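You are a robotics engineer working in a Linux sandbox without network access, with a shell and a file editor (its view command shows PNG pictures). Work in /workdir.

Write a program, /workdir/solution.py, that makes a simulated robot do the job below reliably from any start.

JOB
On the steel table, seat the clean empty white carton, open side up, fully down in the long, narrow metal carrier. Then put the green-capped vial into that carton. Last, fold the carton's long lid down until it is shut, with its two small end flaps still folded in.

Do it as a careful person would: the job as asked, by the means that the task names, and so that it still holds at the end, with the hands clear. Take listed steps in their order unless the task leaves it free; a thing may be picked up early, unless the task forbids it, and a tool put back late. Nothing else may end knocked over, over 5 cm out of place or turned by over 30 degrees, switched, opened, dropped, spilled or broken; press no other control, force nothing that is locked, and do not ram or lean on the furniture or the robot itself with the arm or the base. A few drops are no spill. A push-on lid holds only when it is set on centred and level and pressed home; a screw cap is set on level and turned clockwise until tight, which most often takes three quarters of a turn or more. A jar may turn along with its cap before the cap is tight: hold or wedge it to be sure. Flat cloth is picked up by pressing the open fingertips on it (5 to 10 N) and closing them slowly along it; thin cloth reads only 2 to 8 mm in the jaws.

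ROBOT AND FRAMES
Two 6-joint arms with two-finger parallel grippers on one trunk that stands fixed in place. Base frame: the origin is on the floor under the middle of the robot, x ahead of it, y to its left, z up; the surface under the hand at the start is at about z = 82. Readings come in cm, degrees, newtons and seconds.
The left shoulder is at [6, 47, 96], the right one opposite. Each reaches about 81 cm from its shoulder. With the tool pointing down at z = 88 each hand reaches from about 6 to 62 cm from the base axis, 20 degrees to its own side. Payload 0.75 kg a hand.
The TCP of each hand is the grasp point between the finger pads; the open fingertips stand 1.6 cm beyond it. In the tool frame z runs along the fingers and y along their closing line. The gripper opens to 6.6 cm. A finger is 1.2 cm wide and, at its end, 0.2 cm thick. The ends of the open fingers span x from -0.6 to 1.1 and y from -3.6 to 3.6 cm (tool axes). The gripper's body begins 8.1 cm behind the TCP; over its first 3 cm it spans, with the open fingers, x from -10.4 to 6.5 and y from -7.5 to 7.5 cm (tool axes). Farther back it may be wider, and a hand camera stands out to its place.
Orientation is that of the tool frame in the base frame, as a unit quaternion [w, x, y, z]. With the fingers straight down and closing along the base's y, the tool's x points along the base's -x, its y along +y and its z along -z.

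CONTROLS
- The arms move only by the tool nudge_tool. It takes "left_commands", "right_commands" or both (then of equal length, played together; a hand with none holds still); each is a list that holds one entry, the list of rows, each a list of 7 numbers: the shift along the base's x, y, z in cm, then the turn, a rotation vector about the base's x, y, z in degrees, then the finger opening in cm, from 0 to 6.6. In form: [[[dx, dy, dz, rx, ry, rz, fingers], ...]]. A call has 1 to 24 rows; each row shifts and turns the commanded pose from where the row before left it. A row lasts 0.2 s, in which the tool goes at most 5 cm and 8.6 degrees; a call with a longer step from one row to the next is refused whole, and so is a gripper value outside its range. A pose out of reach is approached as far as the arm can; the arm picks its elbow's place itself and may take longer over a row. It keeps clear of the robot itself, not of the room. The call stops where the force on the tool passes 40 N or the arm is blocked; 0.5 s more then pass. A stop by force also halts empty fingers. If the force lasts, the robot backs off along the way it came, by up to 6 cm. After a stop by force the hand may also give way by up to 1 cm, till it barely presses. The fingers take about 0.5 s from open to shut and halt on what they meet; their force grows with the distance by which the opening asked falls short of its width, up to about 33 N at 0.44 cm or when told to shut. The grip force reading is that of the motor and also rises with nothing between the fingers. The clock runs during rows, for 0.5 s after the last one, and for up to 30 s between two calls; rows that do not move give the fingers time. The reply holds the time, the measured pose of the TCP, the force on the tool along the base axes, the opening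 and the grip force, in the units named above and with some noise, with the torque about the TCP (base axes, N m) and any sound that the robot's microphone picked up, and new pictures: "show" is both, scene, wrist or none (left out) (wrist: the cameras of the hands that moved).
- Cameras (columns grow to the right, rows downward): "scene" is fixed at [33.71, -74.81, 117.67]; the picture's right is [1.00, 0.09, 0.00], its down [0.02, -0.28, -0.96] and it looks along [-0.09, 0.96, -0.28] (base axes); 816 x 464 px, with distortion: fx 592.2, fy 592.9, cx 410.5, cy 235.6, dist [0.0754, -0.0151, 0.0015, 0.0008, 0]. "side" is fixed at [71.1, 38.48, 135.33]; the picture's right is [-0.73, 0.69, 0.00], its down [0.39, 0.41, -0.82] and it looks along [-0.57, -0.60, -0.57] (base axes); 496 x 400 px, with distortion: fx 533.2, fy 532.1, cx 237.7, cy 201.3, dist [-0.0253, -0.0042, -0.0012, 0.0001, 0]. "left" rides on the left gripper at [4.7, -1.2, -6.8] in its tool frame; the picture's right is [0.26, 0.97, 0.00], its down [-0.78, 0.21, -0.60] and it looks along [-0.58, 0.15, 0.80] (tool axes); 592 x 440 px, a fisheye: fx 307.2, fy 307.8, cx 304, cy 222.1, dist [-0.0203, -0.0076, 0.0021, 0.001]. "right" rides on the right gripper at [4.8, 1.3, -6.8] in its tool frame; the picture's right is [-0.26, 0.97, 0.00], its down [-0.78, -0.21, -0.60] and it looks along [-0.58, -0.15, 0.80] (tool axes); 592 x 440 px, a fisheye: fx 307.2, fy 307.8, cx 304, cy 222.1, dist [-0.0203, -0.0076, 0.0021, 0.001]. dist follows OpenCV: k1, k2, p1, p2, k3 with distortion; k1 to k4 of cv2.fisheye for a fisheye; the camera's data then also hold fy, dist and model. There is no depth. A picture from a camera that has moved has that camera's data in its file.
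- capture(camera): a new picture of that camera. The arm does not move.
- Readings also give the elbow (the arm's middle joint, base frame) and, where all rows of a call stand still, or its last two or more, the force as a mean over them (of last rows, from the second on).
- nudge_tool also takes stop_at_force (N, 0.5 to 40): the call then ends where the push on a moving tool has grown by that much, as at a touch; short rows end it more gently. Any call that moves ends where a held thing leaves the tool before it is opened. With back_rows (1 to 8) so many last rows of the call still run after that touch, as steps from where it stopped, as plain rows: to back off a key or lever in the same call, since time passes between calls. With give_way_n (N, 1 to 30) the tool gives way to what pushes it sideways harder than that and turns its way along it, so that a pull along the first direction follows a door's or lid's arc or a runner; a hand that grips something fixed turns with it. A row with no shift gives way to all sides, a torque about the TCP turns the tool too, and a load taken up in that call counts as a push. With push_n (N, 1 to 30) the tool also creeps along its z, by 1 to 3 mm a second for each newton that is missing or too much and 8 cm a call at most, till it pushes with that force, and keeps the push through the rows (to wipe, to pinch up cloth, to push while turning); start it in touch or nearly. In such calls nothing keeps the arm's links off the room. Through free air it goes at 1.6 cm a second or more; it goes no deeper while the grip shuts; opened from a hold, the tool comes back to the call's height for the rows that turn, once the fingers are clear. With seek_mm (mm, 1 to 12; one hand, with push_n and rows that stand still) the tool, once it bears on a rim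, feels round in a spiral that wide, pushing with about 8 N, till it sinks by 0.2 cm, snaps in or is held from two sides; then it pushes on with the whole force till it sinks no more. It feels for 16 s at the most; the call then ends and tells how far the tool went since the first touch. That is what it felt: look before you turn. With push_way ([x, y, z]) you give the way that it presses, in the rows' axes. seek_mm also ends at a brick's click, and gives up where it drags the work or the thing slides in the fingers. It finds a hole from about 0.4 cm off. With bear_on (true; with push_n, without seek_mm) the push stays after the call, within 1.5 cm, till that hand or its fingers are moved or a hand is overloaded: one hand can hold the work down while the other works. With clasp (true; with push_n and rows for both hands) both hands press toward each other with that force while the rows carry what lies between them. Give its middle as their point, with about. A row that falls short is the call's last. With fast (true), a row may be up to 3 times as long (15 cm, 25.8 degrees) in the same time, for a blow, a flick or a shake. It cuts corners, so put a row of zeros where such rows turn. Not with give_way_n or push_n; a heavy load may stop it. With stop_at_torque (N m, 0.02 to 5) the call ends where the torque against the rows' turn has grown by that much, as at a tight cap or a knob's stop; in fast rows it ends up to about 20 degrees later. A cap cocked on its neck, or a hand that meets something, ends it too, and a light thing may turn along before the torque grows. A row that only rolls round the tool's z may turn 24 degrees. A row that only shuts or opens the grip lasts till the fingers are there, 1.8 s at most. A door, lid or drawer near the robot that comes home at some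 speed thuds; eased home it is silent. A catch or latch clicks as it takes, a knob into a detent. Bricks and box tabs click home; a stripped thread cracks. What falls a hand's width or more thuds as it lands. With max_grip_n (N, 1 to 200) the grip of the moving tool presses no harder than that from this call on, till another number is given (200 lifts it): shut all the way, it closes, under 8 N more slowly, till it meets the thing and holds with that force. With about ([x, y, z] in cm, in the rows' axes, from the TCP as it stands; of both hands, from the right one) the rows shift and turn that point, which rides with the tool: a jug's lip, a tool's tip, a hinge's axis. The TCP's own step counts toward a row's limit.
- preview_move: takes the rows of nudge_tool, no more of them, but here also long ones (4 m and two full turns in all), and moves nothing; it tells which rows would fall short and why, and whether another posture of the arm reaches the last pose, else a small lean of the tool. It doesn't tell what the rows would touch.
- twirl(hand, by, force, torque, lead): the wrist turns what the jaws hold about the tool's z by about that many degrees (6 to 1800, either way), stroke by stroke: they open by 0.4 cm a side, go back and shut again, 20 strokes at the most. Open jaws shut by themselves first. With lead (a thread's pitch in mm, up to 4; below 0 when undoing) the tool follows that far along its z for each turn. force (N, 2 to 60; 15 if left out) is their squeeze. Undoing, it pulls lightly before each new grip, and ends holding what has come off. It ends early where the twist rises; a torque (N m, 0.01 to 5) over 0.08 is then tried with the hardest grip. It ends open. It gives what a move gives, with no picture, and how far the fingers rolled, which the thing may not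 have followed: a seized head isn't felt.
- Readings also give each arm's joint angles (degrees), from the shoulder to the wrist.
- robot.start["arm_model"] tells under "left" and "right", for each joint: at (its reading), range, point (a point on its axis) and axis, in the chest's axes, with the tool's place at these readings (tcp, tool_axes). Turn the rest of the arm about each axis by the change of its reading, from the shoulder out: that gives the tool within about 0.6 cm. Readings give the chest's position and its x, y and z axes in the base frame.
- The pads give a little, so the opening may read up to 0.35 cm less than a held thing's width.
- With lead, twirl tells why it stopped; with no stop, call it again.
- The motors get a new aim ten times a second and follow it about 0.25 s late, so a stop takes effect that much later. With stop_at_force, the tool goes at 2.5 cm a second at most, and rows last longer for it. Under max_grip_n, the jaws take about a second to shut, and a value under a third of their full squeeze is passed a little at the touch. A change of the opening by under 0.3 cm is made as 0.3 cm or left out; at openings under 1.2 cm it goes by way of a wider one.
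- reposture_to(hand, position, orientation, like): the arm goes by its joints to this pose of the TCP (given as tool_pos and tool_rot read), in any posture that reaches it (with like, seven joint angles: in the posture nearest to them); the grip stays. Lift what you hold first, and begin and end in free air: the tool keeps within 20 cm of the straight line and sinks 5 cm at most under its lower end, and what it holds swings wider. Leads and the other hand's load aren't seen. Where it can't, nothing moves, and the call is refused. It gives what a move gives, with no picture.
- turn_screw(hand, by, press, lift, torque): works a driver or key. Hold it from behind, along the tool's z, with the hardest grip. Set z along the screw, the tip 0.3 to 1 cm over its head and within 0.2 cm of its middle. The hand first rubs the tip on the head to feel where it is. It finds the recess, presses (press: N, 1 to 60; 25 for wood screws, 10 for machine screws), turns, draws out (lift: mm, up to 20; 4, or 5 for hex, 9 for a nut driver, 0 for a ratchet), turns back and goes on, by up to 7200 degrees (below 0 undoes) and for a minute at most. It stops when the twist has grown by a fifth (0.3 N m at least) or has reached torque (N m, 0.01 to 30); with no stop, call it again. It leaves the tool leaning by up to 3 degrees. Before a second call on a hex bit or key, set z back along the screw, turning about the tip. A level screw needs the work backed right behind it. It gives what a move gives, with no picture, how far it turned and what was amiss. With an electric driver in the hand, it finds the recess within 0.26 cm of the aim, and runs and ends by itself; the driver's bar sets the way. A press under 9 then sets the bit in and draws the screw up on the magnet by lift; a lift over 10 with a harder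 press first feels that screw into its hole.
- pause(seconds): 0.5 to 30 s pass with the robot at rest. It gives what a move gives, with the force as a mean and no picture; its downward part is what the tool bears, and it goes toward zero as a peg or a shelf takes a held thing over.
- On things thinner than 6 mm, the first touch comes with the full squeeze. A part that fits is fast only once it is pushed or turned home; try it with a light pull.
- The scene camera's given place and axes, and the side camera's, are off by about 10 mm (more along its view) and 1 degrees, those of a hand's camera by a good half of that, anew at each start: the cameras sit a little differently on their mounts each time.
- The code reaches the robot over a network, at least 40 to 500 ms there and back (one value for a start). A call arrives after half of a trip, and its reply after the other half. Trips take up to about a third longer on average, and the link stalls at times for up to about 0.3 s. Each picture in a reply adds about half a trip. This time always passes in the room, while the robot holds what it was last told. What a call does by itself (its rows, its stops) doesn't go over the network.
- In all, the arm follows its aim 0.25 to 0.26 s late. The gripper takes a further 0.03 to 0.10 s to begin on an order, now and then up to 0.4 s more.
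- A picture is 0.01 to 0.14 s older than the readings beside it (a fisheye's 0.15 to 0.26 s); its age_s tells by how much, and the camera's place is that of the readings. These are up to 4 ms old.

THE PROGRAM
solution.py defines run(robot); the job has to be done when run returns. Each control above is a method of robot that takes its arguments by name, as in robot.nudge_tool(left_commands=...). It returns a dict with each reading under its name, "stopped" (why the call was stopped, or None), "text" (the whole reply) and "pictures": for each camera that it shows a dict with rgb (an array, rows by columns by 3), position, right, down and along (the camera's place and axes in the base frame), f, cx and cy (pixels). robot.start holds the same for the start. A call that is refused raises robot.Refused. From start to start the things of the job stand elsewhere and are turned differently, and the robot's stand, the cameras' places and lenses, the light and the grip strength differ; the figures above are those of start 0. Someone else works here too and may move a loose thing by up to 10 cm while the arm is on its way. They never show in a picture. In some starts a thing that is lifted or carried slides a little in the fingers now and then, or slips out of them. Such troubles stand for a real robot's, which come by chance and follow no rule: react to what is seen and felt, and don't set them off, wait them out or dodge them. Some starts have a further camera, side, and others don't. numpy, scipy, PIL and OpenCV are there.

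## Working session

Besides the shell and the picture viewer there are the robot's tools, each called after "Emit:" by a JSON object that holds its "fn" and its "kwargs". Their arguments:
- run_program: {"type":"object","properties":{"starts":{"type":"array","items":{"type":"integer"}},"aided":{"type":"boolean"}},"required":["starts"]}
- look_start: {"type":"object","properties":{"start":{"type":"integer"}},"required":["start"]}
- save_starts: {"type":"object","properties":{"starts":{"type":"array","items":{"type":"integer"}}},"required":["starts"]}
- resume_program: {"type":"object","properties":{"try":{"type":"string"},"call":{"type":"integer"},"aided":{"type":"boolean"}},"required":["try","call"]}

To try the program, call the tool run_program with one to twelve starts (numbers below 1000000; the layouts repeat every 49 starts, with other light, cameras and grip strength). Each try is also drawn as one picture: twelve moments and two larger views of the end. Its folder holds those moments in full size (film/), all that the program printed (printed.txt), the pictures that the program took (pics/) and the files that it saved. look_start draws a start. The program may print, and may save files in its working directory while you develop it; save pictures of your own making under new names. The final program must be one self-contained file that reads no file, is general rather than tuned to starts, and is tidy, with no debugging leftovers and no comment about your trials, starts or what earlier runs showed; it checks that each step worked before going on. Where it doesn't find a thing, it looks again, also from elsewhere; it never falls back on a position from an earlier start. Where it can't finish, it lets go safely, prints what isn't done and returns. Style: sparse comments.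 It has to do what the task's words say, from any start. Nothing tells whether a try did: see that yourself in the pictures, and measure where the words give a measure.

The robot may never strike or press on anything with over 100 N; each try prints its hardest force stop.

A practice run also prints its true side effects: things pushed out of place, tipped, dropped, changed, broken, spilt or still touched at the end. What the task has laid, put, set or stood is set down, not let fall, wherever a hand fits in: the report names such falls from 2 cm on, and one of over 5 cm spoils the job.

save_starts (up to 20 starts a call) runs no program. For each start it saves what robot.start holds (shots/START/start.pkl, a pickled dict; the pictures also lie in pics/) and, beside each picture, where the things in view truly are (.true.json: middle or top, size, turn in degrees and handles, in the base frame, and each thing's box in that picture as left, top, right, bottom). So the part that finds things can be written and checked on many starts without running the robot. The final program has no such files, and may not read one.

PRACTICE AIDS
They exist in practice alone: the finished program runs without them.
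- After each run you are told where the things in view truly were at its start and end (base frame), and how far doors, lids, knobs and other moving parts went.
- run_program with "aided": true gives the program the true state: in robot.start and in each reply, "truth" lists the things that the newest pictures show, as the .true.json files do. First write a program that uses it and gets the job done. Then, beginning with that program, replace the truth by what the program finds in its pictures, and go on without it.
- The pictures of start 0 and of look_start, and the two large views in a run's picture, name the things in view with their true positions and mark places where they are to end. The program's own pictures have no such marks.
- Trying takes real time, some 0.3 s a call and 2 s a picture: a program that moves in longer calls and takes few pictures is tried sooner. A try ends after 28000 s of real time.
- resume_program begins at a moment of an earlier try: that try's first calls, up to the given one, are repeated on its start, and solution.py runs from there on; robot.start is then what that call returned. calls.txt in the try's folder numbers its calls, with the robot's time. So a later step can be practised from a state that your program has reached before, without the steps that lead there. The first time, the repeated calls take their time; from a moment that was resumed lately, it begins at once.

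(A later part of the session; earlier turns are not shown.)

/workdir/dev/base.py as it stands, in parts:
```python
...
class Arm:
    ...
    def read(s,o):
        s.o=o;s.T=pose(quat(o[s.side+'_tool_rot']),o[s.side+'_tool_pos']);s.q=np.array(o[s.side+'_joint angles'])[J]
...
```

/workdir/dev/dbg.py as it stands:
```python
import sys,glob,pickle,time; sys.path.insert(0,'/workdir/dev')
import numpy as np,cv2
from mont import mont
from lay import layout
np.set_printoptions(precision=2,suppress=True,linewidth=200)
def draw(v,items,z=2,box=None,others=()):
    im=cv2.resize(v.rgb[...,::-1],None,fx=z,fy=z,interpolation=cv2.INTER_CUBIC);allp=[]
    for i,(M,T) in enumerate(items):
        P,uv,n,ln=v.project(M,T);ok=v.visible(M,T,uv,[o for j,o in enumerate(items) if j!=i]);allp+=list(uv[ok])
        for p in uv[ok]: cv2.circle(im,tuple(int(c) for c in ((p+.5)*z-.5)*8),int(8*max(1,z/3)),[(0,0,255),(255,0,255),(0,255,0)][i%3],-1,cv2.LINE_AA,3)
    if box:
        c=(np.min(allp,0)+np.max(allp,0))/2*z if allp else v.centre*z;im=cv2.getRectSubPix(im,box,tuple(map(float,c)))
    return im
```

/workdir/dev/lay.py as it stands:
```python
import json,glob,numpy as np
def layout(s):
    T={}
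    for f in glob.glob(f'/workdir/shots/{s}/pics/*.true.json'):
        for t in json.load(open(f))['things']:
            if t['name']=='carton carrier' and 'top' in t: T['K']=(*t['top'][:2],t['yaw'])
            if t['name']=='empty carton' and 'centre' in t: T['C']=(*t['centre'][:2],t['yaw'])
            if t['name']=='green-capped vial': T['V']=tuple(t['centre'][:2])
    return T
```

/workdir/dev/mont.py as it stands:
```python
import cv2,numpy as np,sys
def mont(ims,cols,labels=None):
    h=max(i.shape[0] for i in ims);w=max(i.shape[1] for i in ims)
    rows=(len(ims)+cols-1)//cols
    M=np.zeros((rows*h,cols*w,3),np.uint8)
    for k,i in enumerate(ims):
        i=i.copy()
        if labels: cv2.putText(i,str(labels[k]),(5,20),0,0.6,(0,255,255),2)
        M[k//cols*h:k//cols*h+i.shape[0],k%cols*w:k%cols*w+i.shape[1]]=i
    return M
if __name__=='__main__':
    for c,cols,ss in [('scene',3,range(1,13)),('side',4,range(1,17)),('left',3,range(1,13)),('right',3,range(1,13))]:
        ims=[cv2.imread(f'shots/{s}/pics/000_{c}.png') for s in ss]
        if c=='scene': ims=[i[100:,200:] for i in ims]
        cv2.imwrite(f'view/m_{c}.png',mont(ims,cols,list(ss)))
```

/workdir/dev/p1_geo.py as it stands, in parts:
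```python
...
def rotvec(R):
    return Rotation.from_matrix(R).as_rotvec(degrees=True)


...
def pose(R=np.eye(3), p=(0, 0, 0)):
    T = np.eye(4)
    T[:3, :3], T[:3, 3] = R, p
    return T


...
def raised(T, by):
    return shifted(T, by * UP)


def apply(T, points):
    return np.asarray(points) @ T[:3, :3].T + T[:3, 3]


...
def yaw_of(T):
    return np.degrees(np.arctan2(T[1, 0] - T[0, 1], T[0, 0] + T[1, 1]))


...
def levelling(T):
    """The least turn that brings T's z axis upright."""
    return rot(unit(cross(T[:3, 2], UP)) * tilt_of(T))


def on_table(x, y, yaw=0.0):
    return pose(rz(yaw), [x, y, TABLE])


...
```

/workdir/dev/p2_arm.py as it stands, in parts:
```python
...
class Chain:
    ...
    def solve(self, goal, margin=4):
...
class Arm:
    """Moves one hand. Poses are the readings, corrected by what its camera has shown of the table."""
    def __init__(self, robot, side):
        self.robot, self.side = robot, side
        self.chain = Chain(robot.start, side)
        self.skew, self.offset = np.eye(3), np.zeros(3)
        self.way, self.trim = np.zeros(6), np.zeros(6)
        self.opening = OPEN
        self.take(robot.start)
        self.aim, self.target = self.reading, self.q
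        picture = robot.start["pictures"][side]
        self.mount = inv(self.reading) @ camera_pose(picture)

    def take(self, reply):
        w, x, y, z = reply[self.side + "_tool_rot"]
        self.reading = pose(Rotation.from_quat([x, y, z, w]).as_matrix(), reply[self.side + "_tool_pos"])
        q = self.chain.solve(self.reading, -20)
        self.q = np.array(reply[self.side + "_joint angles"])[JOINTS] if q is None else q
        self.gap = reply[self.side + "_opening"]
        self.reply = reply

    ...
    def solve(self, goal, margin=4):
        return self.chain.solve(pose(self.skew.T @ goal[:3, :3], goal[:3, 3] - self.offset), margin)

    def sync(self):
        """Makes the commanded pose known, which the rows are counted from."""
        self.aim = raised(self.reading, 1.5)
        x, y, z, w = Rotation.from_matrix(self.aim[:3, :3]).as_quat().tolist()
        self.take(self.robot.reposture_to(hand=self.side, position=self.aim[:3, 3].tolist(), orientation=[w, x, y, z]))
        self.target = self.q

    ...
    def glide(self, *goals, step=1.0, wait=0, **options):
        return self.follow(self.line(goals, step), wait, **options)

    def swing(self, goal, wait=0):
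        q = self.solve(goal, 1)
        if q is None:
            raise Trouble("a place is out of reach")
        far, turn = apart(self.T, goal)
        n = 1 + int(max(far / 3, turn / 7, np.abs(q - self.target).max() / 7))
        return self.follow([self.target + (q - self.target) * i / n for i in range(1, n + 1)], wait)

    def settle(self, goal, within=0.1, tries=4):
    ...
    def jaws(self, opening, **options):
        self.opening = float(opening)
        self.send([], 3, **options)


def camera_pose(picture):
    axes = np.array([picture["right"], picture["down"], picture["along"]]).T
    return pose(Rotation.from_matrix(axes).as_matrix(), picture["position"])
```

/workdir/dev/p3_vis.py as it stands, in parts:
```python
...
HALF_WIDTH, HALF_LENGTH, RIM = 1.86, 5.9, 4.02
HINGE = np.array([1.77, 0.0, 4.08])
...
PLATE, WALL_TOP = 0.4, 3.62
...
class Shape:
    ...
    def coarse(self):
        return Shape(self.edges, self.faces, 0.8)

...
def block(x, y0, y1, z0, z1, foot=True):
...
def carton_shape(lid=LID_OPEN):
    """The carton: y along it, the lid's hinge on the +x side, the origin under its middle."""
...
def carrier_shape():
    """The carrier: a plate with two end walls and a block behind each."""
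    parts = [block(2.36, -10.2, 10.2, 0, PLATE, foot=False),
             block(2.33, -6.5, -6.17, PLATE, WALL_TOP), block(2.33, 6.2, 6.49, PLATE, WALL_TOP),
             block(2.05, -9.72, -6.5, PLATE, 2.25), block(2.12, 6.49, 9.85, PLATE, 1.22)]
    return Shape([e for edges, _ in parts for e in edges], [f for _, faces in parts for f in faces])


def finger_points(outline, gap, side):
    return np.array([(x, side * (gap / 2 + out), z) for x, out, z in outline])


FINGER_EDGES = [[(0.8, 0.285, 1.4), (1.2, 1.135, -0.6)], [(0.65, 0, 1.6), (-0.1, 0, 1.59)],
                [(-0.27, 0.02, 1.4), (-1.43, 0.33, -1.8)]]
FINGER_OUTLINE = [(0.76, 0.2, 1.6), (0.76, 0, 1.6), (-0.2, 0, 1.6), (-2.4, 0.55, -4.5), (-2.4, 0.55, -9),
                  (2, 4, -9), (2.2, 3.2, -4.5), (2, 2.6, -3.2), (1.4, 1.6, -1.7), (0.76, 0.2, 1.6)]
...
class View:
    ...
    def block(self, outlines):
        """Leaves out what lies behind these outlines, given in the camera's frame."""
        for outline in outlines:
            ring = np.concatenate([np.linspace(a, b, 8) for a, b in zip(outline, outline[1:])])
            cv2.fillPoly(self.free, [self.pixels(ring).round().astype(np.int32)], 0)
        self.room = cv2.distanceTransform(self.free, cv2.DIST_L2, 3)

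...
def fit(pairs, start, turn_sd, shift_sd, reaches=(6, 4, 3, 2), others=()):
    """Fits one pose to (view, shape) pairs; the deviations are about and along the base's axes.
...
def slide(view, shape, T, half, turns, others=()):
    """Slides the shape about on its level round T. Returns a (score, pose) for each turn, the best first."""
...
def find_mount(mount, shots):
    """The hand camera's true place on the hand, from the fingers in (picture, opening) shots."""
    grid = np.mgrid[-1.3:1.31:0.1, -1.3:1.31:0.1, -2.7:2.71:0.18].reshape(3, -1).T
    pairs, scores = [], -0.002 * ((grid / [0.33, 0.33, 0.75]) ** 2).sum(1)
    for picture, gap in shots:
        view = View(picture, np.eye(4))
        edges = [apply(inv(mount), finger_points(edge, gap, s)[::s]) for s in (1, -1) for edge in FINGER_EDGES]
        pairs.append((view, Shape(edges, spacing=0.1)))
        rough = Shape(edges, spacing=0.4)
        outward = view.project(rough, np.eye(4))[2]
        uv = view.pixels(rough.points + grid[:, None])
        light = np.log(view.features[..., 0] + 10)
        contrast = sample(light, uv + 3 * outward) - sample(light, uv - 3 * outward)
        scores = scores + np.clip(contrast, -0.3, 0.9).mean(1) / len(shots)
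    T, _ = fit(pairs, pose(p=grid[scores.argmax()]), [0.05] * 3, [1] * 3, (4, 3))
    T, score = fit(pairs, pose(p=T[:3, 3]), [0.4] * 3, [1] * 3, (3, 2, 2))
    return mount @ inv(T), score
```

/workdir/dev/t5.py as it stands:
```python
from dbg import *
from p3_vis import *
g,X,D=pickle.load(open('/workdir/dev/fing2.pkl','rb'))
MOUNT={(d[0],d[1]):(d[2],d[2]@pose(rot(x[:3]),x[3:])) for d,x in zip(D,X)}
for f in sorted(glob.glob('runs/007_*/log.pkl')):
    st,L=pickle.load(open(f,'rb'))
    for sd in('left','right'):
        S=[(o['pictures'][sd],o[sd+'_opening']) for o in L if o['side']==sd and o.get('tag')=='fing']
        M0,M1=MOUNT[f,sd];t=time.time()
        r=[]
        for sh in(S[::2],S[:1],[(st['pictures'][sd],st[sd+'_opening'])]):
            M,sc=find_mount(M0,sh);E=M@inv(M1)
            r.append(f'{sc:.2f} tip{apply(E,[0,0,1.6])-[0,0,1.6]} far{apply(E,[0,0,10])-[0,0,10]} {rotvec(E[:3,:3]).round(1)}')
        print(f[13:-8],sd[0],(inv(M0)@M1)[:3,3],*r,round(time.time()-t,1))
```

```bash
cd /workdir; sed -i 's/FINGER_EDGES = \[\[(0.8, 0.285, 1.4), (1.2, 1.135, -0.6)\]/FINGER_EDGES = [[(1.2, 1.135, -0.6), (0.8, 0.285, 1.4)]/' dev/p3_vis.py; python3 dev/t5.py | head -3; sed -i 's/for s in (1, -1) for edge in FINGER_EDGES\]/for s in (1, -1) for edge in FINGER_EDGES]/; s/finger_points(edge, gap, s)\[::s\]/finger_points(edge, gap, s)[::-s]/' dev/p3_vis.py; python3 dev/t5.py
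```

```text
t1 l [ 0.11 -0.21 -2.22] 0.09 tip[-2.68  0.64  2.63] far[-2.78  0.57  2.63] [ 0.5 -0.6 -0.2] 0.13 tip[-3.01  1.11  3.56] far[-3.13  1.03  3.56] [ 0.6 -0.8 -0.3] 0.18 tip[-2.93  1.01  3.06] far[-3.02  0.95  3.06] [ 0.4 -0.6 -0.1] 0.3
t1 r [-0.15 -0.02  1.02] 0.14 tip[-0.24  0.68  0.49] far[-0.17  0.54  0.49] [ 0.9  0.5 -0.4] 0.20 tip[ 2.11 -0.1  -2.57] far[ 2.21 -0.12 -2.57] [ 0.1  0.7 -0.1] 0.26 tip[ 2.33  0.24 -2.77] far[ 2.43  0.2  -2.77] [ 0.3  0.7 -0.4] 0.2
t13 l [-0.58  0.23 -0.21] 0.09 tip[0.54 0.77 0.52] far[0.55 0.81 0.52] [-0.2  0.   0.2] 0.15 tip[-1.69  0.07  1.36] far[-1.69  0.1   1.36] [-0.2  0.   0.1] 0.19 tip[ 1.27 -0.79 -0.06] far[ 1.27 -0.8  -0.06] [ 0.  -0.  -0.1] 0.3
t1 l [ 0.11 -0.21 -2.22] 0.95 tip[ 0.01 -0.01 -0.03] far[-0.04 -0.01 -0.03] [ 0.1 -0.3  0. ] 0.93 tip[ 0.   -0.01 -0.04] far[-0.07 -0.03 -0.04] [ 0.1 -0.5  0. ] 0.94 tip[-0.   -0.   -0.03] far[-0.07 -0.02 -0.03] [ 0.1 -0.5  0.1] 0.3
t1 r [-0.15 -0.02  1.02] 0.95 tip[ 0.02  0.   -0.04] far[ 0.06 -0.   -0.04] [0.1 0.3 0. ] 0.94 tip[ 0.02  0.   -0.04] far[ 0.06 -0.01 -0.04] [0.1 0.3 0.1] 0.94 tip[ 0.02  0.01 -0.03] far[ 0.05 -0.01 -0.03] [0.1 0.2 0.1] 0.3
t13 l [-0.58  0.23 -0.21] 0.96 tip[ 0.01 -0.   -0.02] far[ 0.02 -0.02 -0.02] [0.1 0.1 0.1] 0.95 tip[ 0.   -0.01 -0.02] far[ 0.   -0.01 -0.02] [ 0.  0. -0.] 0.94 tip[ 0.   -0.   -0.02] far[ 0.01 -0.01 -0.02] [ 0.  0. -0.] 0.3
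t13 r [-0.45  0.42 -0.3 ] 0.97 tip[ 0.    0.   -0.01] far[ 0.02 -0.01 -0.01] [0.1 0.1 0. ] 0.95 tip[ 0.    0.   -0.01] far[ 0.01 -0.02 -0.01] [0.2 0.1 0.1] 0.95 tip[ 0.    0.   -0.01] far[ 0.01 -0.02 -0.01] [0.2 0.  0.1] 0.3
t16 l [ 0.28 -0.15 -0.36] 0.96 tip[ 0.01 -0.   -0.02] far[ 0.01 -0.01 -0.02] [0. 0. 0.] 0.95 tip[ 0.01 -0.   -0.03] far[-0.01 -0.01 -0.03] [ 0.1 -0.1  0. ] 0.95 tip[ 0.   -0.   -0.02] far[-0.01 -0.01 -0.02] [ 0.  -0.1  0. ] 0.3
t16 r [-0.36 -0.44  0.56] 0.96 tip[ 0.02 -0.   -0.03] far[ 0.06  0.04 -0.03] [-0.3  0.3 -0.2] 0.94 tip[ 0.02  0.   -0.03] far[ 0.06  0.02 -0.03] [-0.1  0.3 -0.1] 0.94 tip[ 0.02  0.   -0.03] far[ 0.05  0.02 -0.03] [-0.2  0.3 -0.1] 0.3
t2 l [ 0.2  -0.64  1.52] 0.94 tip[ 0.01 -0.01 -0.03] far[ 0.02 -0.01 -0.03] [ 0.  0. -0.] 0.94 tip[ 0.   -0.   -0.03] far[-0.01 -0.02 -0.03] [ 0.1 -0.1  0. ] 0.92 tip[ 0.01 -0.01 -0.03] far[-0.01 -0.01 -0.03] [ 0.1 -0.1  0. ] 0.3
t2 r [ 0.07  0.83 -0.15] 0.95 tip[ 0.01  0.   -0.03] far[ 0.02  0.01 -0.03] [-0.  0. -0.] 0.95 tip[ 0.    0.   -0.03] far[-0.    0.01 -0.03] [-0.1 -0.  -0. ] 0.95 tip[ 0.    0.   -0.03] far[-0.    0.01 -0.03] [-0.1 -0.  -0. ] 0.3
t24 l [-0.48 -0.05 -0.84] 0.96 tip[ 0.   -0.   -0.03] far[-0.02 -0.01 -0.03] [ 0.  -0.1  0. ] 0.94 tip[ 0.   -0.   -0.03] far[-0.04 -0.02 -0.03] [ 0.1 -0.3  0.1] 0.95 tip[ 0.   -0.   -0.04] far[-0.04 -0.02 -0.04] [ 0.1 -0.3  0.1] 0.3
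t24 r [ 0.21  0.37 -1.06] 0.97 tip[ 0.01  0.01 -0.03] far[ 0.03  0.02 -0.03] [-0.1  0.1 -0. ] 0.95 tip[ 0.01  0.01 -0.04] far[ 0.02  0.02 -0.04] [-0.1  0.1 -0. ] 0.95 tip[ 0.01  0.   -0.04] far[ 0.02  0.02 -0.04] [-0.1  0.  -0. ] 0.2
t42 l [-0.04 -0.1  -0.79] 0.96 tip[-0.   -0.   -0.01] far[-0.02  0.01 -0.01] [-0.1 -0.1 -0.1] 0.95 tip[-0.01 -0.   -0.01] far[-0.05  0.02 -0.01] [-0.2 -0.2 -0.2] 0.95 tip[-0.01 -0.   -0.02] far[-0.05  0.03 -0.02] [-0.2 -0.3 -0.2] 0.4
t42 r [ 0.1  -0.51 -0.  ] 0.96 tip[ 0.01  0.   -0.02] far[ 0.01  0.   -0.02] [-0.  0. -0.] 0.95 tip[-0.    0.   -0.02] far[-0.01 -0.01 -0.02] [ 0.1 -0.1  0. ] 0.95 tip[ 0.   -0.   -0.02] far[-0.01 -0.01 -0.02] [ 0.1 -0.1 -0. ] 0.4
```

```bash
cd /workdir; cat > dev/exp.py <<'E'
from dbg import *
from p3_vis import *
SH={'C':carton_shape(),'K':carrier_shape()}
NAME={'C':'empty carton','K':'carton carrier','V':'green-capped vial'}
TRUTH={}
def note(o):
    for t in o.get('truth',[]):
        if t['name']=='carton carrier' and 'top' in t: TRUTH['K']=on_table(*t['top'][:2],t['yaw'])
        if t['name']=='empty carton' and 'centre' in t: TRUTH['C']=pose(rz(t['yaw']),np.array(t['centre'])-[0,0,2.05]);TRUTH['c']=(t['centre'],t['yaw'],t['tilt'])
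        if t['name']=='green-capped vial': TRUTH['V']=np.array(t['centre']);TRUTH['v']=(t['centre'],t['tilt'])
        if t['name']=='carton lid' and 'C' in TRUTH and norm(np.array(t['pivot'])-apply(TRUTH['C'],HINGE))<2: TRUTH['lid']=t['now']
def show(tag,A=None):
    K=TRUTH['K'];rel=apply(inv(K),TRUTH['c'][0])
    print(tag,'| carton',TRUTH['c'],'rel',rel,'K',K[:2,3],round(yaw_of(K)),'lid',TRUTH.get('lid'),'vial',TRUTH.get('v'),*(('| F',A.reply[A.side+'_ft_force'],'gap',A.gap,'grip',A.reply[A.side+'_grip_force']) if A else ()))
def snap(A):
    o=A.robot.capture(camera=A.side);note(o);A.take(o)
    v=View(o['pictures'][A.side],A.T@A.mount);v.block([apply(inv(A.mount),finger_points(FINGER_OUTLINE,A.gap,s)) for s in(1,-1)]);return v
N=[0]
def look(A,k,guess,z=TABLE,shape=None):
    v=snap(A);S=shape or SH[k]
    c=slide(v,S.coarse(),guess,2.5,range(-6,7,3))[:2]
    T,sc=max((fit([(v,S)],U,[3,3,5],[1,1,1]) for _,U in c),key=lambda r:r[1])
    N[0]+=1;cv2.imwrite(f'look{N[0]}.png',draw(v,[(S,T)],1.5))
    L=levelling(T);p=A.T[:3,3];T=pose(L@T[:3,:3],p+L@(T[:3,3]-p));A.skew=L@A.skew
    dz=z-T[2,3];A.offset=A.offset+[0,0,dz];T=raised(T,dz)
    print('look',k,round(sc,2),T[:3,3],round(yaw_of(T),1),'skew',rotvec(A.skew).round(1),'dz',A.offset[2].round(2))
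    return T
TIPC=np.array([.28,0,TIP])
def tip_at(R,p): return pose(R,np.array(p)-R@TIPC)
def grasp(flip,t,a,depth): return tip_at(rz(90*flip)@ry(-t)@DOWN,[-HALF_WIDTH,-flip*a,RIM-depth])
def begin(robot,sync=True):
    note(robot.start)
    L=Arm(robot,'left');R=Arm(robot,'right')
    for A in(L,R):
        A.sync();A.mount,sc=find_mount(A.mount,[(robot.start['pictures'][A.side],robot.start[A.side+'_opening'])]);print('mount',sc)
    return L,R
def hop(A,G,z=99):
    if A.T[2,3]<z-1: A.glide(raised(A.T,z-A.T[2,3]),step=2)
    H=raised(G,max(0,z-G[2,3]))
    while A.solve(H) is None: H=raised(H,-1)
    A.swing(H);A.glide(G,step=1.5)
E
cat > solution.py <<'E'
import sys; sys.path.insert(0,'/workdir/dev')
from exp import *
def run(robot):
    L,R=begin(robot);R.swing(pose(DOWN,[28,-36,106]));show('start')
    C,K=TRUTH['C'],TRUTH['K'];A=L
    def ease(G):
        q=A.solve(G);return -999 if q is None else min(q[2],70)-abs(q[5])*.1
    flip=max((1,-1),key=lambda f:ease(C@grasp(f,0,1,1.5)));g=grasp(flip,0,1.0,1.5)
    e=max((0,180),key=lambda e:ease(K@pose(rz(e))@g));print(flip,e)
    seat=pose(rz(e),[0,0,PLATE])
    for i in range(2):
        G=raised(K@seat@g,8)
        hop(A,G) if i==0 else A.glide(G)
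        K=look(A,'K',K)
    keep=A.skew.copy(),A.offset.copy()
    for h in(8,5):
        G=raised(C@g,h)
        hop(A,G) if h==8 else A.glide(G)
        C=look(A,'C',C)
    A.jaws(2.2);A.glide(raised(C@g,2.3));A.settle(raised(C@g,2.3),.15,2);A.glide(C@g,step=.6);snap(A);show('down',A)
    A.jaws(0);snap(A);show('shut',A)
    A.glide(raised(C@g,6));v=snap(A);show('up',A);note(robot.capture(camera='scene'))
    T,sc=fit([(v,SH['C'])],A.T@inv(g),[5,5,5],[.5,.5,.5],(10,6,4,3,2));cv2.imwrite('held.png',draw(v,[(SH['C'],T)],1.5))
    d=inv(A.T@inv(g))@T;print('held',sc,rotvec(d[:3,:3]),d[:3,3]);g=inv(T)@A.T
    A.skew,A.offset=keep
    hop(A,raised(K@seat@g,4.2),93);A.settle(raised(K@seat@g,4.2),.12,2);snap(A);show('over',A);print(A.T[:3,3]-raised(K@seat@g,4.2)[:3,3])
    for h in(2.2,0.8,0,-.3):
        A.glide(raised(K@seat@g,h),step=.5);snap(A);show(f'h{h}',A);print(A.T[:3,3]-raised(K@seat@g,h)[:3,3])
    A.jaws(1.6);snap(A);show('let go',A)
    A.glide(raised(A.T,7));A.jaws(OPEN);snap(A);show('away',A)
E
```

```text
(no output)
```

Emit:
{"fn": "run_program", "kwargs": {"starts": [3], "aided": true}}

```text
start 3: the program crashed; ended at 8 s after 4 calls; force stops 0; side effects: none; picture: runs/010_start3/film.png
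truly, at the start (base frame, cm): empty carton middle [37.2, 13.8, 84.0], turned -115.0 degrees; carton carrier top [37.2, -3.7, 82.4], turned -131.0 degrees; green-capped vial middle [39.4, -18.8, 83.7], turned -90.0 degrees; empty carton top [37.2, 13.8, 82.2], turned -115.0 degrees; carton lid middle [35.9, 11.0, 87.6], turned to 130.3 degrees (shut 0.0, open 165.0); front dust flap middle [33.1, 15.6, 86.1], turned to -0.0 degrees (shut 0.0, open 150.0); rear dust flap middle [41.3, 11.9, 86.1], turned to -0.0 degrees (shut 0.0, open 150.0); carton carrier middle [37.2, -3.7, 83.8], turned -131.0 degrees; front dust flap middle [55.0, 17.0, 87.3], turned to 112.0 degrees (shut 0.0, open 150.0); flip-off cap middle [39.4, -18.8, 85.6], turned -90.0 degrees; packed vial middle [57.0, 18.0, 84.1], turned 153.0 degrees; packed vial middle [57.2, 16.3, 84.1], turned -75.0 degrees; packed vial middle [59.1, 18.2, 84.1], turned 81.0 degrees; carton lid middle [61.6, 14.5, 87.7], turned to 125.0 degrees (shut 0.0, open 165.0); packed vial middle [59.3, 16.5, 84.1], turned -37.0 degrees; packed vial middle [61.3, 18.3, 84.1], turned 39.0 degrees
truly, at the end (base frame, cm): empty carton middle [37.2, 13.8, 84.0], turned -115.0 degrees; carton carrier top [37.2, -3.7, 82.4], turned -131.0 degrees; green-capped vial middle [39.4, -18.8, 83.7], turned -90.0 degrees; empty carton top [37.2, 13.8, 82.2], turned -115.0 degrees; carton lid middle [35.9, 11.0, 87.6], turned to 130.3 degrees (shut 0.0, open 165.0); carton carrier middle [37.2, -3.7, 83.8], turned -131.0 degrees; rear dust flap middle [41.3, 11.9, 86.1], turned to -0.0 degrees (shut 0.0, open 150.0); front dust flap middle [33.1, 15.6, 86.1], turned to -0.0 degrees (shut 0.0, open 150.0); flip-off cap middle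 [39.4, -18.8, 85.6], turned -90.0 degrees; front dust flap middle [55.0, 17.0, 87.3], turned to 112.0 degrees (shut 0.0, open 150.0); packed vial middle [57.2, 16.3, 84.1], turned -75.0 degrees; tool drawer middle [43.7, -16.8, 70.0], slid to 0.0 (shut 0.0, open 30.0); packed vial middle [57.0, 18.0, 84.1], turned 153.0 degrees; carton lid middle [61.6, 14.5, 87.7], turned to 125.0 degrees (shut 0.0, open 165.0); packed vial middle [59.3, 16.5, 84.1], turned -37.0 degrees; packed vial middle [59.1, 18.2, 84.1], turned 81.0 degrees
truly, parts that move: carton lid turns from 0 (shut) to 165 (open) degrees: 130.3 at the start, 130.3 to 130.3 on the way, 130.3 at the end; front dust flap turns from 0 (shut) to 150 (open) degrees: -0 at the start, -0 to -0 on the way, -0 at the end; rear dust flap turns from 0 (shut) to 150 (open) degrees: -0 at the start, -0 to -0 on the way, -0 at the end; front dust flap turns from 0 (shut) to 150 (open) degrees: 112 at the start, 112 to 112 on the way, 112 at the end; carton lid turns from 0 (shut) to 165 (open) degrees: 125 at the start, 125 to 125 on the way, 125 at the end; tool drawer slides from 0 (shut) to 300 (open) mm: 0 at the start, 0 to 0 on the way, 0 at the end
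mount 0.941179057213022
mount 0.9519324136324335
start | carton ([37.2, 13.8, 84.0], -115.0, 0) rel [-13.21 -11.48   2.  ] K [37.2 -3.7] -131 lid 130.3 vial ([39.4, -18.8, 83.7], 0)
1 0
Traceback (most recent call last):
  File "solution.py", line 13, in run
    hop(A,G) if i==0 else A.glide(G)
    ~~~^^^^^
  File "/workdir/dev/exp.py", line 41, in hop
    A.swing(H);A.glide(G,step=1.5)
               ~~~~~~~^^^^^^^^^^^^
  File "/workdir/dev/p2_arm.py", line 143, in glide
    return self.follow(self.line(goals, step), wait, **options)
                       ~~~~~~~~~^^^^^^^^^^^^^
  File "/workdir/dev/p2_arm.py", line 139, in line
    raise Trouble("a place is out of reach")
p1_geo.Trouble: a place is out of reach
```

```bash
cd /workdir; python3 - <<'E'
s=open('solution.py').read()
old=s[s.index("    def ease(G)"):s.index("    seat=pose")]
new='''    def ease(G):
        q=A.solve(G);return -999 if q is None else min(q[2],55)-max(0,abs(q[5])-150)
    opts=[(min(ease(raised(X@grasp(f,t,.8,1.5),h)) for X in(C,K@pose(rz(e))) for h in(0,8))-.2*abs(t),f,t,e) for f in(1,-1) for t in range(0,41,5) for e in(0,180)]
    _,flip,t,e=max(opts);g=grasp(flip,t,.8-t/45,1.5);print(max(opts))
'''
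open('solution.py','w').write(s.replace(old,new))
E
```

```text
(no output)
```

Emit:
{"fn": "run_program", "kwargs": {"starts": [3], "aided": true}}

```text
start 3: the program crashed; ended at 10 s after 6 calls; force stops 0; side effects: none; picture: runs/011_start3/film.png
truly, at the start (base frame, cm): empty carton middle [37.2, 13.8, 84.0], turned -115.0 degrees; carton carrier top [37.2, -3.7, 82.4], turned -131.0 degrees; green-capped vial middle [39.4, -18.8, 83.7], turned -90.0 degrees; empty carton top [37.2, 13.8, 82.2], turned -115.0 degrees; carton lid middle [35.9, 11.0, 87.6], turned to 130.3 degrees (shut 0.0, open 165.0); front dust flap middle [33.1, 15.6, 86.1], turned to -0.0 degrees (shut 0.0, open 150.0); rear dust flap middle [41.3, 11.9, 86.1], turned to -0.0 degrees (shut 0.0, open 150.0); carton carrier middle [37.2, -3.7, 83.8], turned -131.0 degrees; front dust flap middle [55.0, 17.0, 87.3], turned to 112.0 degrees (shut 0.0, open 150.0); flip-off cap middle [39.4, -18.8, 85.6], turned -90.0 degrees; packed vial middle [57.0, 18.0, 84.1], turned 153.0 degrees; packed vial middle [57.2, 16.3, 84.1], turned -75.0 degrees; packed vial middle [59.1, 18.2, 84.1], turned 81.0 degrees; carton lid middle [61.6, 14.5, 87.7], turned to 125.0 degrees (shut 0.0, open 165.0); packed vial middle [59.3, 16.5, 84.1], turned -37.0 degrees; packed vial middle [61.3, 18.3, 84.1], turned 39.0 degrees
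truly, at the end (base frame, cm): empty carton middle [37.2, 13.8, 84.0], turned -115.0 degrees; carton carrier top [37.2, -3.7, 82.4], turned -131.0 degrees; green-capped vial middle [39.4, -18.8, 83.7], turned -90.0 degrees; empty carton top [37.2, 13.8, 82.2], turned -115.0 degrees; carton lid middle [35.9, 11.0, 87.6], turned to 130.3 degrees (shut 0.0, open 165.0); carton carrier middle [37.2, -3.7, 83.8], turned -131.0 degrees; rear dust flap middle [41.3, 11.9, 86.1], turned to -0.0 degrees (shut 0.0, open 150.0); flip-off cap middle [39.4, -18.8, 85.6], turned -90.0 degrees; front dust flap middle [33.1, 15.6, 86.1], turned to -0.0 degrees (shut 0.0, open 150.0); front dust flap middle [55.0, 17.0, 87.3], turned to 112.0 degrees (shut 0.0, open 150.0); packed vial middle [57.2, 16.3, 84.1], turned -75.0 degrees; packed vial middle [57.0, 18.0, 84.1], turned 153.0 degrees; tool drawer middle [43.7, -16.8, 70.0], slid to 0.0 (shut 0.0, open 30.0); carton lid middle [61.6, 14.5, 87.7], turned to 125.0 degrees (shut 0.0, open 165.0); packed vial middle [59.3, 16.5, 84.1], turned -37.0 degrees; packed vial middle [59.1, 18.2, 84.1], turned 81.0 degrees
truly, parts that move: carton lid turns from 0 (shut) to 165 (open) degrees: 130.3 at the start, 130.3 to 130.3 on the way, 130.3 at the end; front dust flap turns from 0 (shut) to 150 (open) degrees: -0 at the start, -0 to -0 on the way, -0 at the end; rear dust flap turns from 0 (shut) to 150 (open) degrees: -0 at the start, -0 to -0 on the way, -0 at the end; front dust flap turns from 0 (shut) to 150 (open) degrees: 112 at the start, 112 to 112 on the way, 112 at the end; carton lid turns from 0 (shut) to 165 (open) degrees: 125 at the start, 125 to 125 on the way, 125 at the end; tool drawer slides from 0 (shut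) to 300 (open) mm: 0 at the start, 0 to 0 on the way, 0 at the end
mount 0.941179057213022
mount 0.9519324136324335
start | carton ([37.2, 13.8, 84.0], -115.0, 0) rel [-13.21 -11.48   2.  ] K [37.2 -3.7] -131 lid 130.3 vial ([39.4, -18.8, 83.7], 0)
(52.0, 1, 15, 0)
Traceback (most recent call last):
  File "solution.py", line 14, in run
    K=look(A,'K',K)
  File "/workdir/dev/exp.py", line 20, in look
    v=snap(A);S=shape or SH[k]
  File "/workdir/dev/exp.py", line 16, in snap
    o=A.robot.capture(camera=A.side);note(o);A.take(o)
                                             ~~~~~~^^^
  File "/workdir/dev/p2_arm.py", line 78, in take
    w, x, y, z = reply[self.side + "_tool_rot"]
                 ~~~~~^^^^^^^^^^^^^^^^^^^^^^^^^
KeyError: 'left_tool_rot'
```

```bash
cd /workdir; python3 - <<'E'
s=open('dev/exp.py').read()
s=s.replace("note(o);A.take(o)\n    v=View(o['pictures'][A.side],A.T@A.mount)","note(o);A.reading=camera_pose(o['pictures'][A.side])@inv(A.nominal)\n    v=View(o['pictures'][A.side],A.T@A.mount)")
open('dev/exp.py','w').write(s)
s=open('dev/p2_arm.py').read()
s=s.replace("        self.mount = inv(self.reading) @ camera_pose(picture)","        self.mount = self.nominal = inv(self.reading) @ camera_pose(picture)")
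open('dev/p2_arm.py','w').write(s)
E
cat runs/011_start3/pics/006_left.json; cat runs/011_start3/calls.txt
```

```text
1 1.0 s reposture_to
2 2.3 s reposture_to
3 5.2 s nudge_tool
4 8.0 s nudge_tool
5 9.5 s nudge_tool
6 9.9 s capturecat: runs/011_start3/pics/006_left.json: No such file or directory
```

Emit:
{"fn": "run_program", "kwargs": {"starts": [3], "aided": true}}

```text
start 3: the program ran to its end; ended at 57 s after 41 calls; force stops 0; side effects: none; picture: runs/012_start3/film.png
truly, at the start (base frame, cm): empty carton middle [37.2, 13.8, 84.0], turned -115.0 degrees; carton carrier top [37.2, -3.7, 82.4], turned -131.0 degrees; green-capped vial middle [39.4, -18.8, 83.7], turned -90.0 degrees; empty carton top [37.2, 13.8, 82.2], turned -115.0 degrees; carton lid middle [35.9, 11.0, 87.6], turned to 130.3 degrees (shut 0.0, open 165.0); front dust flap middle [33.1, 15.6, 86.1], turned to -0.0 degrees (shut 0.0, open 150.0); rear dust flap middle [41.3, 11.9, 86.1], turned to -0.0 degrees (shut 0.0, open 150.0); carton carrier middle [37.2, -3.7, 83.8], turned -131.0 degrees; front dust flap middle [55.0, 17.0, 87.3], turned to 112.0 degrees (shut 0.0, open 150.0); flip-off cap middle [39.4, -18.8, 85.6], turned -90.0 degrees; packed vial middle [57.0, 18.0, 84.1], turned 153.0 degrees; packed vial middle [57.2, 16.3, 84.1], turned -75.0 degrees; packed vial middle [59.1, 18.2, 84.1], turned 81.0 degrees; carton lid middle [61.6, 14.5, 87.7], turned to 125.0 degrees (shut 0.0, open 165.0); packed vial middle [59.3, 16.5, 84.1], turned -37.0 degrees; packed vial middle [61.3, 18.3, 84.1], turned 39.0 degrees
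truly, at the end (base frame, cm): empty carton middle [37.7, -4.9, 86.0], turned -130.0 degrees; carton carrier top [37.9, -4.5, 82.4], turned -132.0 degrees; green-capped vial middle [39.4, -18.8, 83.7], turned -90.0 degrees; empty carton top [38.1, -5.2, 84.2], turned -130.0 degrees; carton lid middle [34.9, -6.7, 89.4], turned to 130.5 degrees (shut 0.0, open 165.0); rear dust flap middle [40.5, -7.3, 89.2], turned to -0.0 degrees (shut 0.0, open 150.0); front dust flap middle [33.9, -1.8, 86.7], turned to -0.0 degrees (shut 0.0, open 150.0); carton carrier middle [37.9, -4.5, 83.8], turned -132.0 degrees; flip-off cap middle [39.4, -18.8, 85.6], turned -90.0 degrees; front dust flap middle [55.0, 17.0, 87.3], turned to 112.0 degrees (shut 0.0, open 150.0); tool drawer middle [43.7, -16.8, 70.0], slid to 0.0 (shut 0.0, open 30.0); packed vial middle [57.2, 16.3, 84.1], turned -75.0 degrees; carton lid middle [61.6, 14.5, 87.7], turned to 125.0 degrees (shut 0.0, open 165.0); packed vial middle [57.0, 18.0, 84.1], turned 153.0 degrees; packed vial middle [59.3, 16.5, 84.1], turned -37.0 degrees; transparent box middle [62.9, -18.0, 84.7], turned -88.0 degrees
truly, parts that move: carton lid turns from 0 (shut) to 165 (open) degrees: 130.3 at the start, 130.3 to 130.3 on the way, 130.3 at the end; front dust flap turns from 0 (shut) to 150 (open) degrees: -0 at the start, -0 to -0 on the way, -0 at the end; rear dust flap turns from 0 (shut) to 150 (open) degrees: -0 at the start, -0 to -0 on the way, -0 at the end; front dust flap turns from 0 (shut) to 150 (open) degrees: 112 at the start, 112 to 112 on the way, 112 at the end; carton lid turns from 0 (shut) to 165 (open) degrees: 125 at the start, 125 to 125 on the way, 125 at the end; tool drawer slides from 0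 (shut) to 300 (open) mm: 0 at the start, 0 to 0 on the way, 0 at the end; carton drawer slides from 0 (shut) to 300 (open) mm: 0 at the start, 0 to 0 on the way, 0 at the end; carton lid turns from 0 (shut) to 165 (open) degrees: 130.3 at the start, 130.3 to 130.3 on the way, 130.3 at the end
mount 0.941179057213022
mount 0.9519324136324335
start | carton ([37.2, 13.8, 84.0], -115.0, 0) rel [-13.21 -11.48   2.  ] K [37.2 -3.7] -131 lid 130.3 vial ([39.4, -18.8, 83.7], 0)
(52.0, 1, 15, 0)
look K 0.74 [36.64 -4.08 82.  ] -132.5 skew [1.8 0.3 0. ] dz -0.15
look K 0.75 [36.74 -4.41 82.  ] -132.0 skew [ 2.1  1.  -0. ] dz 0.33
look C 0.9 [36.78 13.43 82.  ] -115.9 skew [ 2.4  0.7 -0. ] dz -0.26
look C 0.9 [36.81 13.41 82.  ] -115.9 skew [2.5 0.4 0. ] dz -0.28
down | carton ([37.2, 13.8, 84.0], -115.0, 0) rel [-13.21 -11.48   2.  ] K [37.2 -3.7] -131 lid 130.3 vial ([39.4, -18.8, 83.7], 0) | F [3.4, -1.9, 6.6] gap 2.23 grip 0.0
shut | carton ([37.2, 13.8, 84.1], -115.0, 1) rel [-13.21 -11.48   2.1 ] K [37.2 -3.7] -131 lid 130.3 vial ([39.4, -18.8, 83.7], 0) | F [2.1, -1.9, 7.7] gap 0.04 grip 24.0
up | carton ([37.1, 13.7, 90.3], -115.0, 1) rel [-13.07 -11.49   8.3 ] K [37.2 -3.7] -131 lid 130.3 vial ([39.4, -18.8, 83.7], 0) | F [-1.3, 1.5, -8.9] gap 0.04 grip 23.8
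held 0.7101731634034139 [-1.95  2.43 -0.53] [-0.19 -0.34  0.38]
over | carton ([37.5, -4.3, 87.6], -130.0, 3) rel [0.26 0.62 5.6 ] K [37.2 -3.7] -131 lid 130.4 vial ([39.4, -18.8, 83.7], 0) | F [10.7, -17.8, -1.3] gap 0.04 grip 24.1
[ 0.03  0.1  -0.25]
h2.2 | carton ([37.7, -4.6, 86.5], -130.0, 12) rel [0.31 0.4  4.5 ] K [37.6 -4.1] -131 lid 130.4 vial ([39.4, -18.8, 83.7], 0) | F [1.1, -4.0, 9.1] gap 0.04 grip 23.5
[ 0.13 -0.13  0.49]
h0.8 | carton ([37.8, -4.9, 86.1], -130.0, 17) rel [0.38 0.33 4.1 ] K [37.8 -4.4] -131 lid 130.4 vial ([39.4, -18.8, 83.7], 0) | F [6.2, -9.6, 19.0] gap 0.04 grip 23.9
[ 0.27 -0.39  1.35]
h0 | carton ([37.9, -5.0, 86.1], -130.0, 17) rel [0.31 0.4  4.1 ] K [37.8 -4.5] -131 lid 130.4 vial ([39.4, -18.8, 83.7], 0) | F [2.2, -6.9, 22.1] gap 0.04 grip 24.0
[ 0.35 -0.52  2.12]
h-0.3 | carton ([38.0, -5.1, 86.1], -130.0, 17) rel [0.31 0.55 4.1 ] K [37.8 -4.5] -132 lid 130.4 vial ([39.4, -18.8, 83.7], 0) | F [6.5, -9.3, 23.7] gap 0.04 grip 23.5
[ 0.4  -0.59  2.41]
let go | carton ([37.9, -5.2, 86.1], -130.0, 17) rel [0.52 0.47 4.1 ] K [37.9 -4.5] -132 lid 130.5 vial ([39.4, -18.8, 83.7], 0) | F [2.8, -5.4, 0.9] gap 1.66 grip 0.1
away | carton ([37.7, -4.9, 86.0], -130.0, 16) rel [0.43 0.12 4.  ] K [37.9 -4.5] -132 lid 130.5 vial ([39.4, -18.8, 83.7], 0) | F [4.8, -8.3, -3.1] gap 6.59 grip 0.1
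```

```bash
cd /workdir; ls runs/012_start3 runs/012_start3/pics | tr '\n' ' '; python3 -c "
import sys;sys.path.insert(0,'dev')
from mont import *
d='runs/012_start3/'
ims=[cv2.imread(d+n+'.png') for n in ['look1','look2','look4','held']]
cv2.imwrite('view/a.png',mont(ims,2))"
```

```text
runs/012_start3: calls.txt film film.png held.png look1.png look2.png look3.png look4.png pics printed.txt solution.py  runs/012_start3/pics: 000_left.json 000_left.png 000_right.json 000_right.png 000_scene.json 000_scene.png 000_side.json 000_side.png 007_left.json 007_left.png 010_left.json 010_left.png 015_left.json 015_left.png 017_left.json 017_left.png 022_left.json 022_left.png 025_left.json 025_left.png 027_left.json 027_left.png 028_scene.json 028_scene.png 034_left.json 034_left.png 036_left.json 036_left.png 039_left.json 039_left.png 041_left.json 041_left.png 043_left.json 043_left.png 046_left.json 046_left.png 050_left.json 050_left.png 
```

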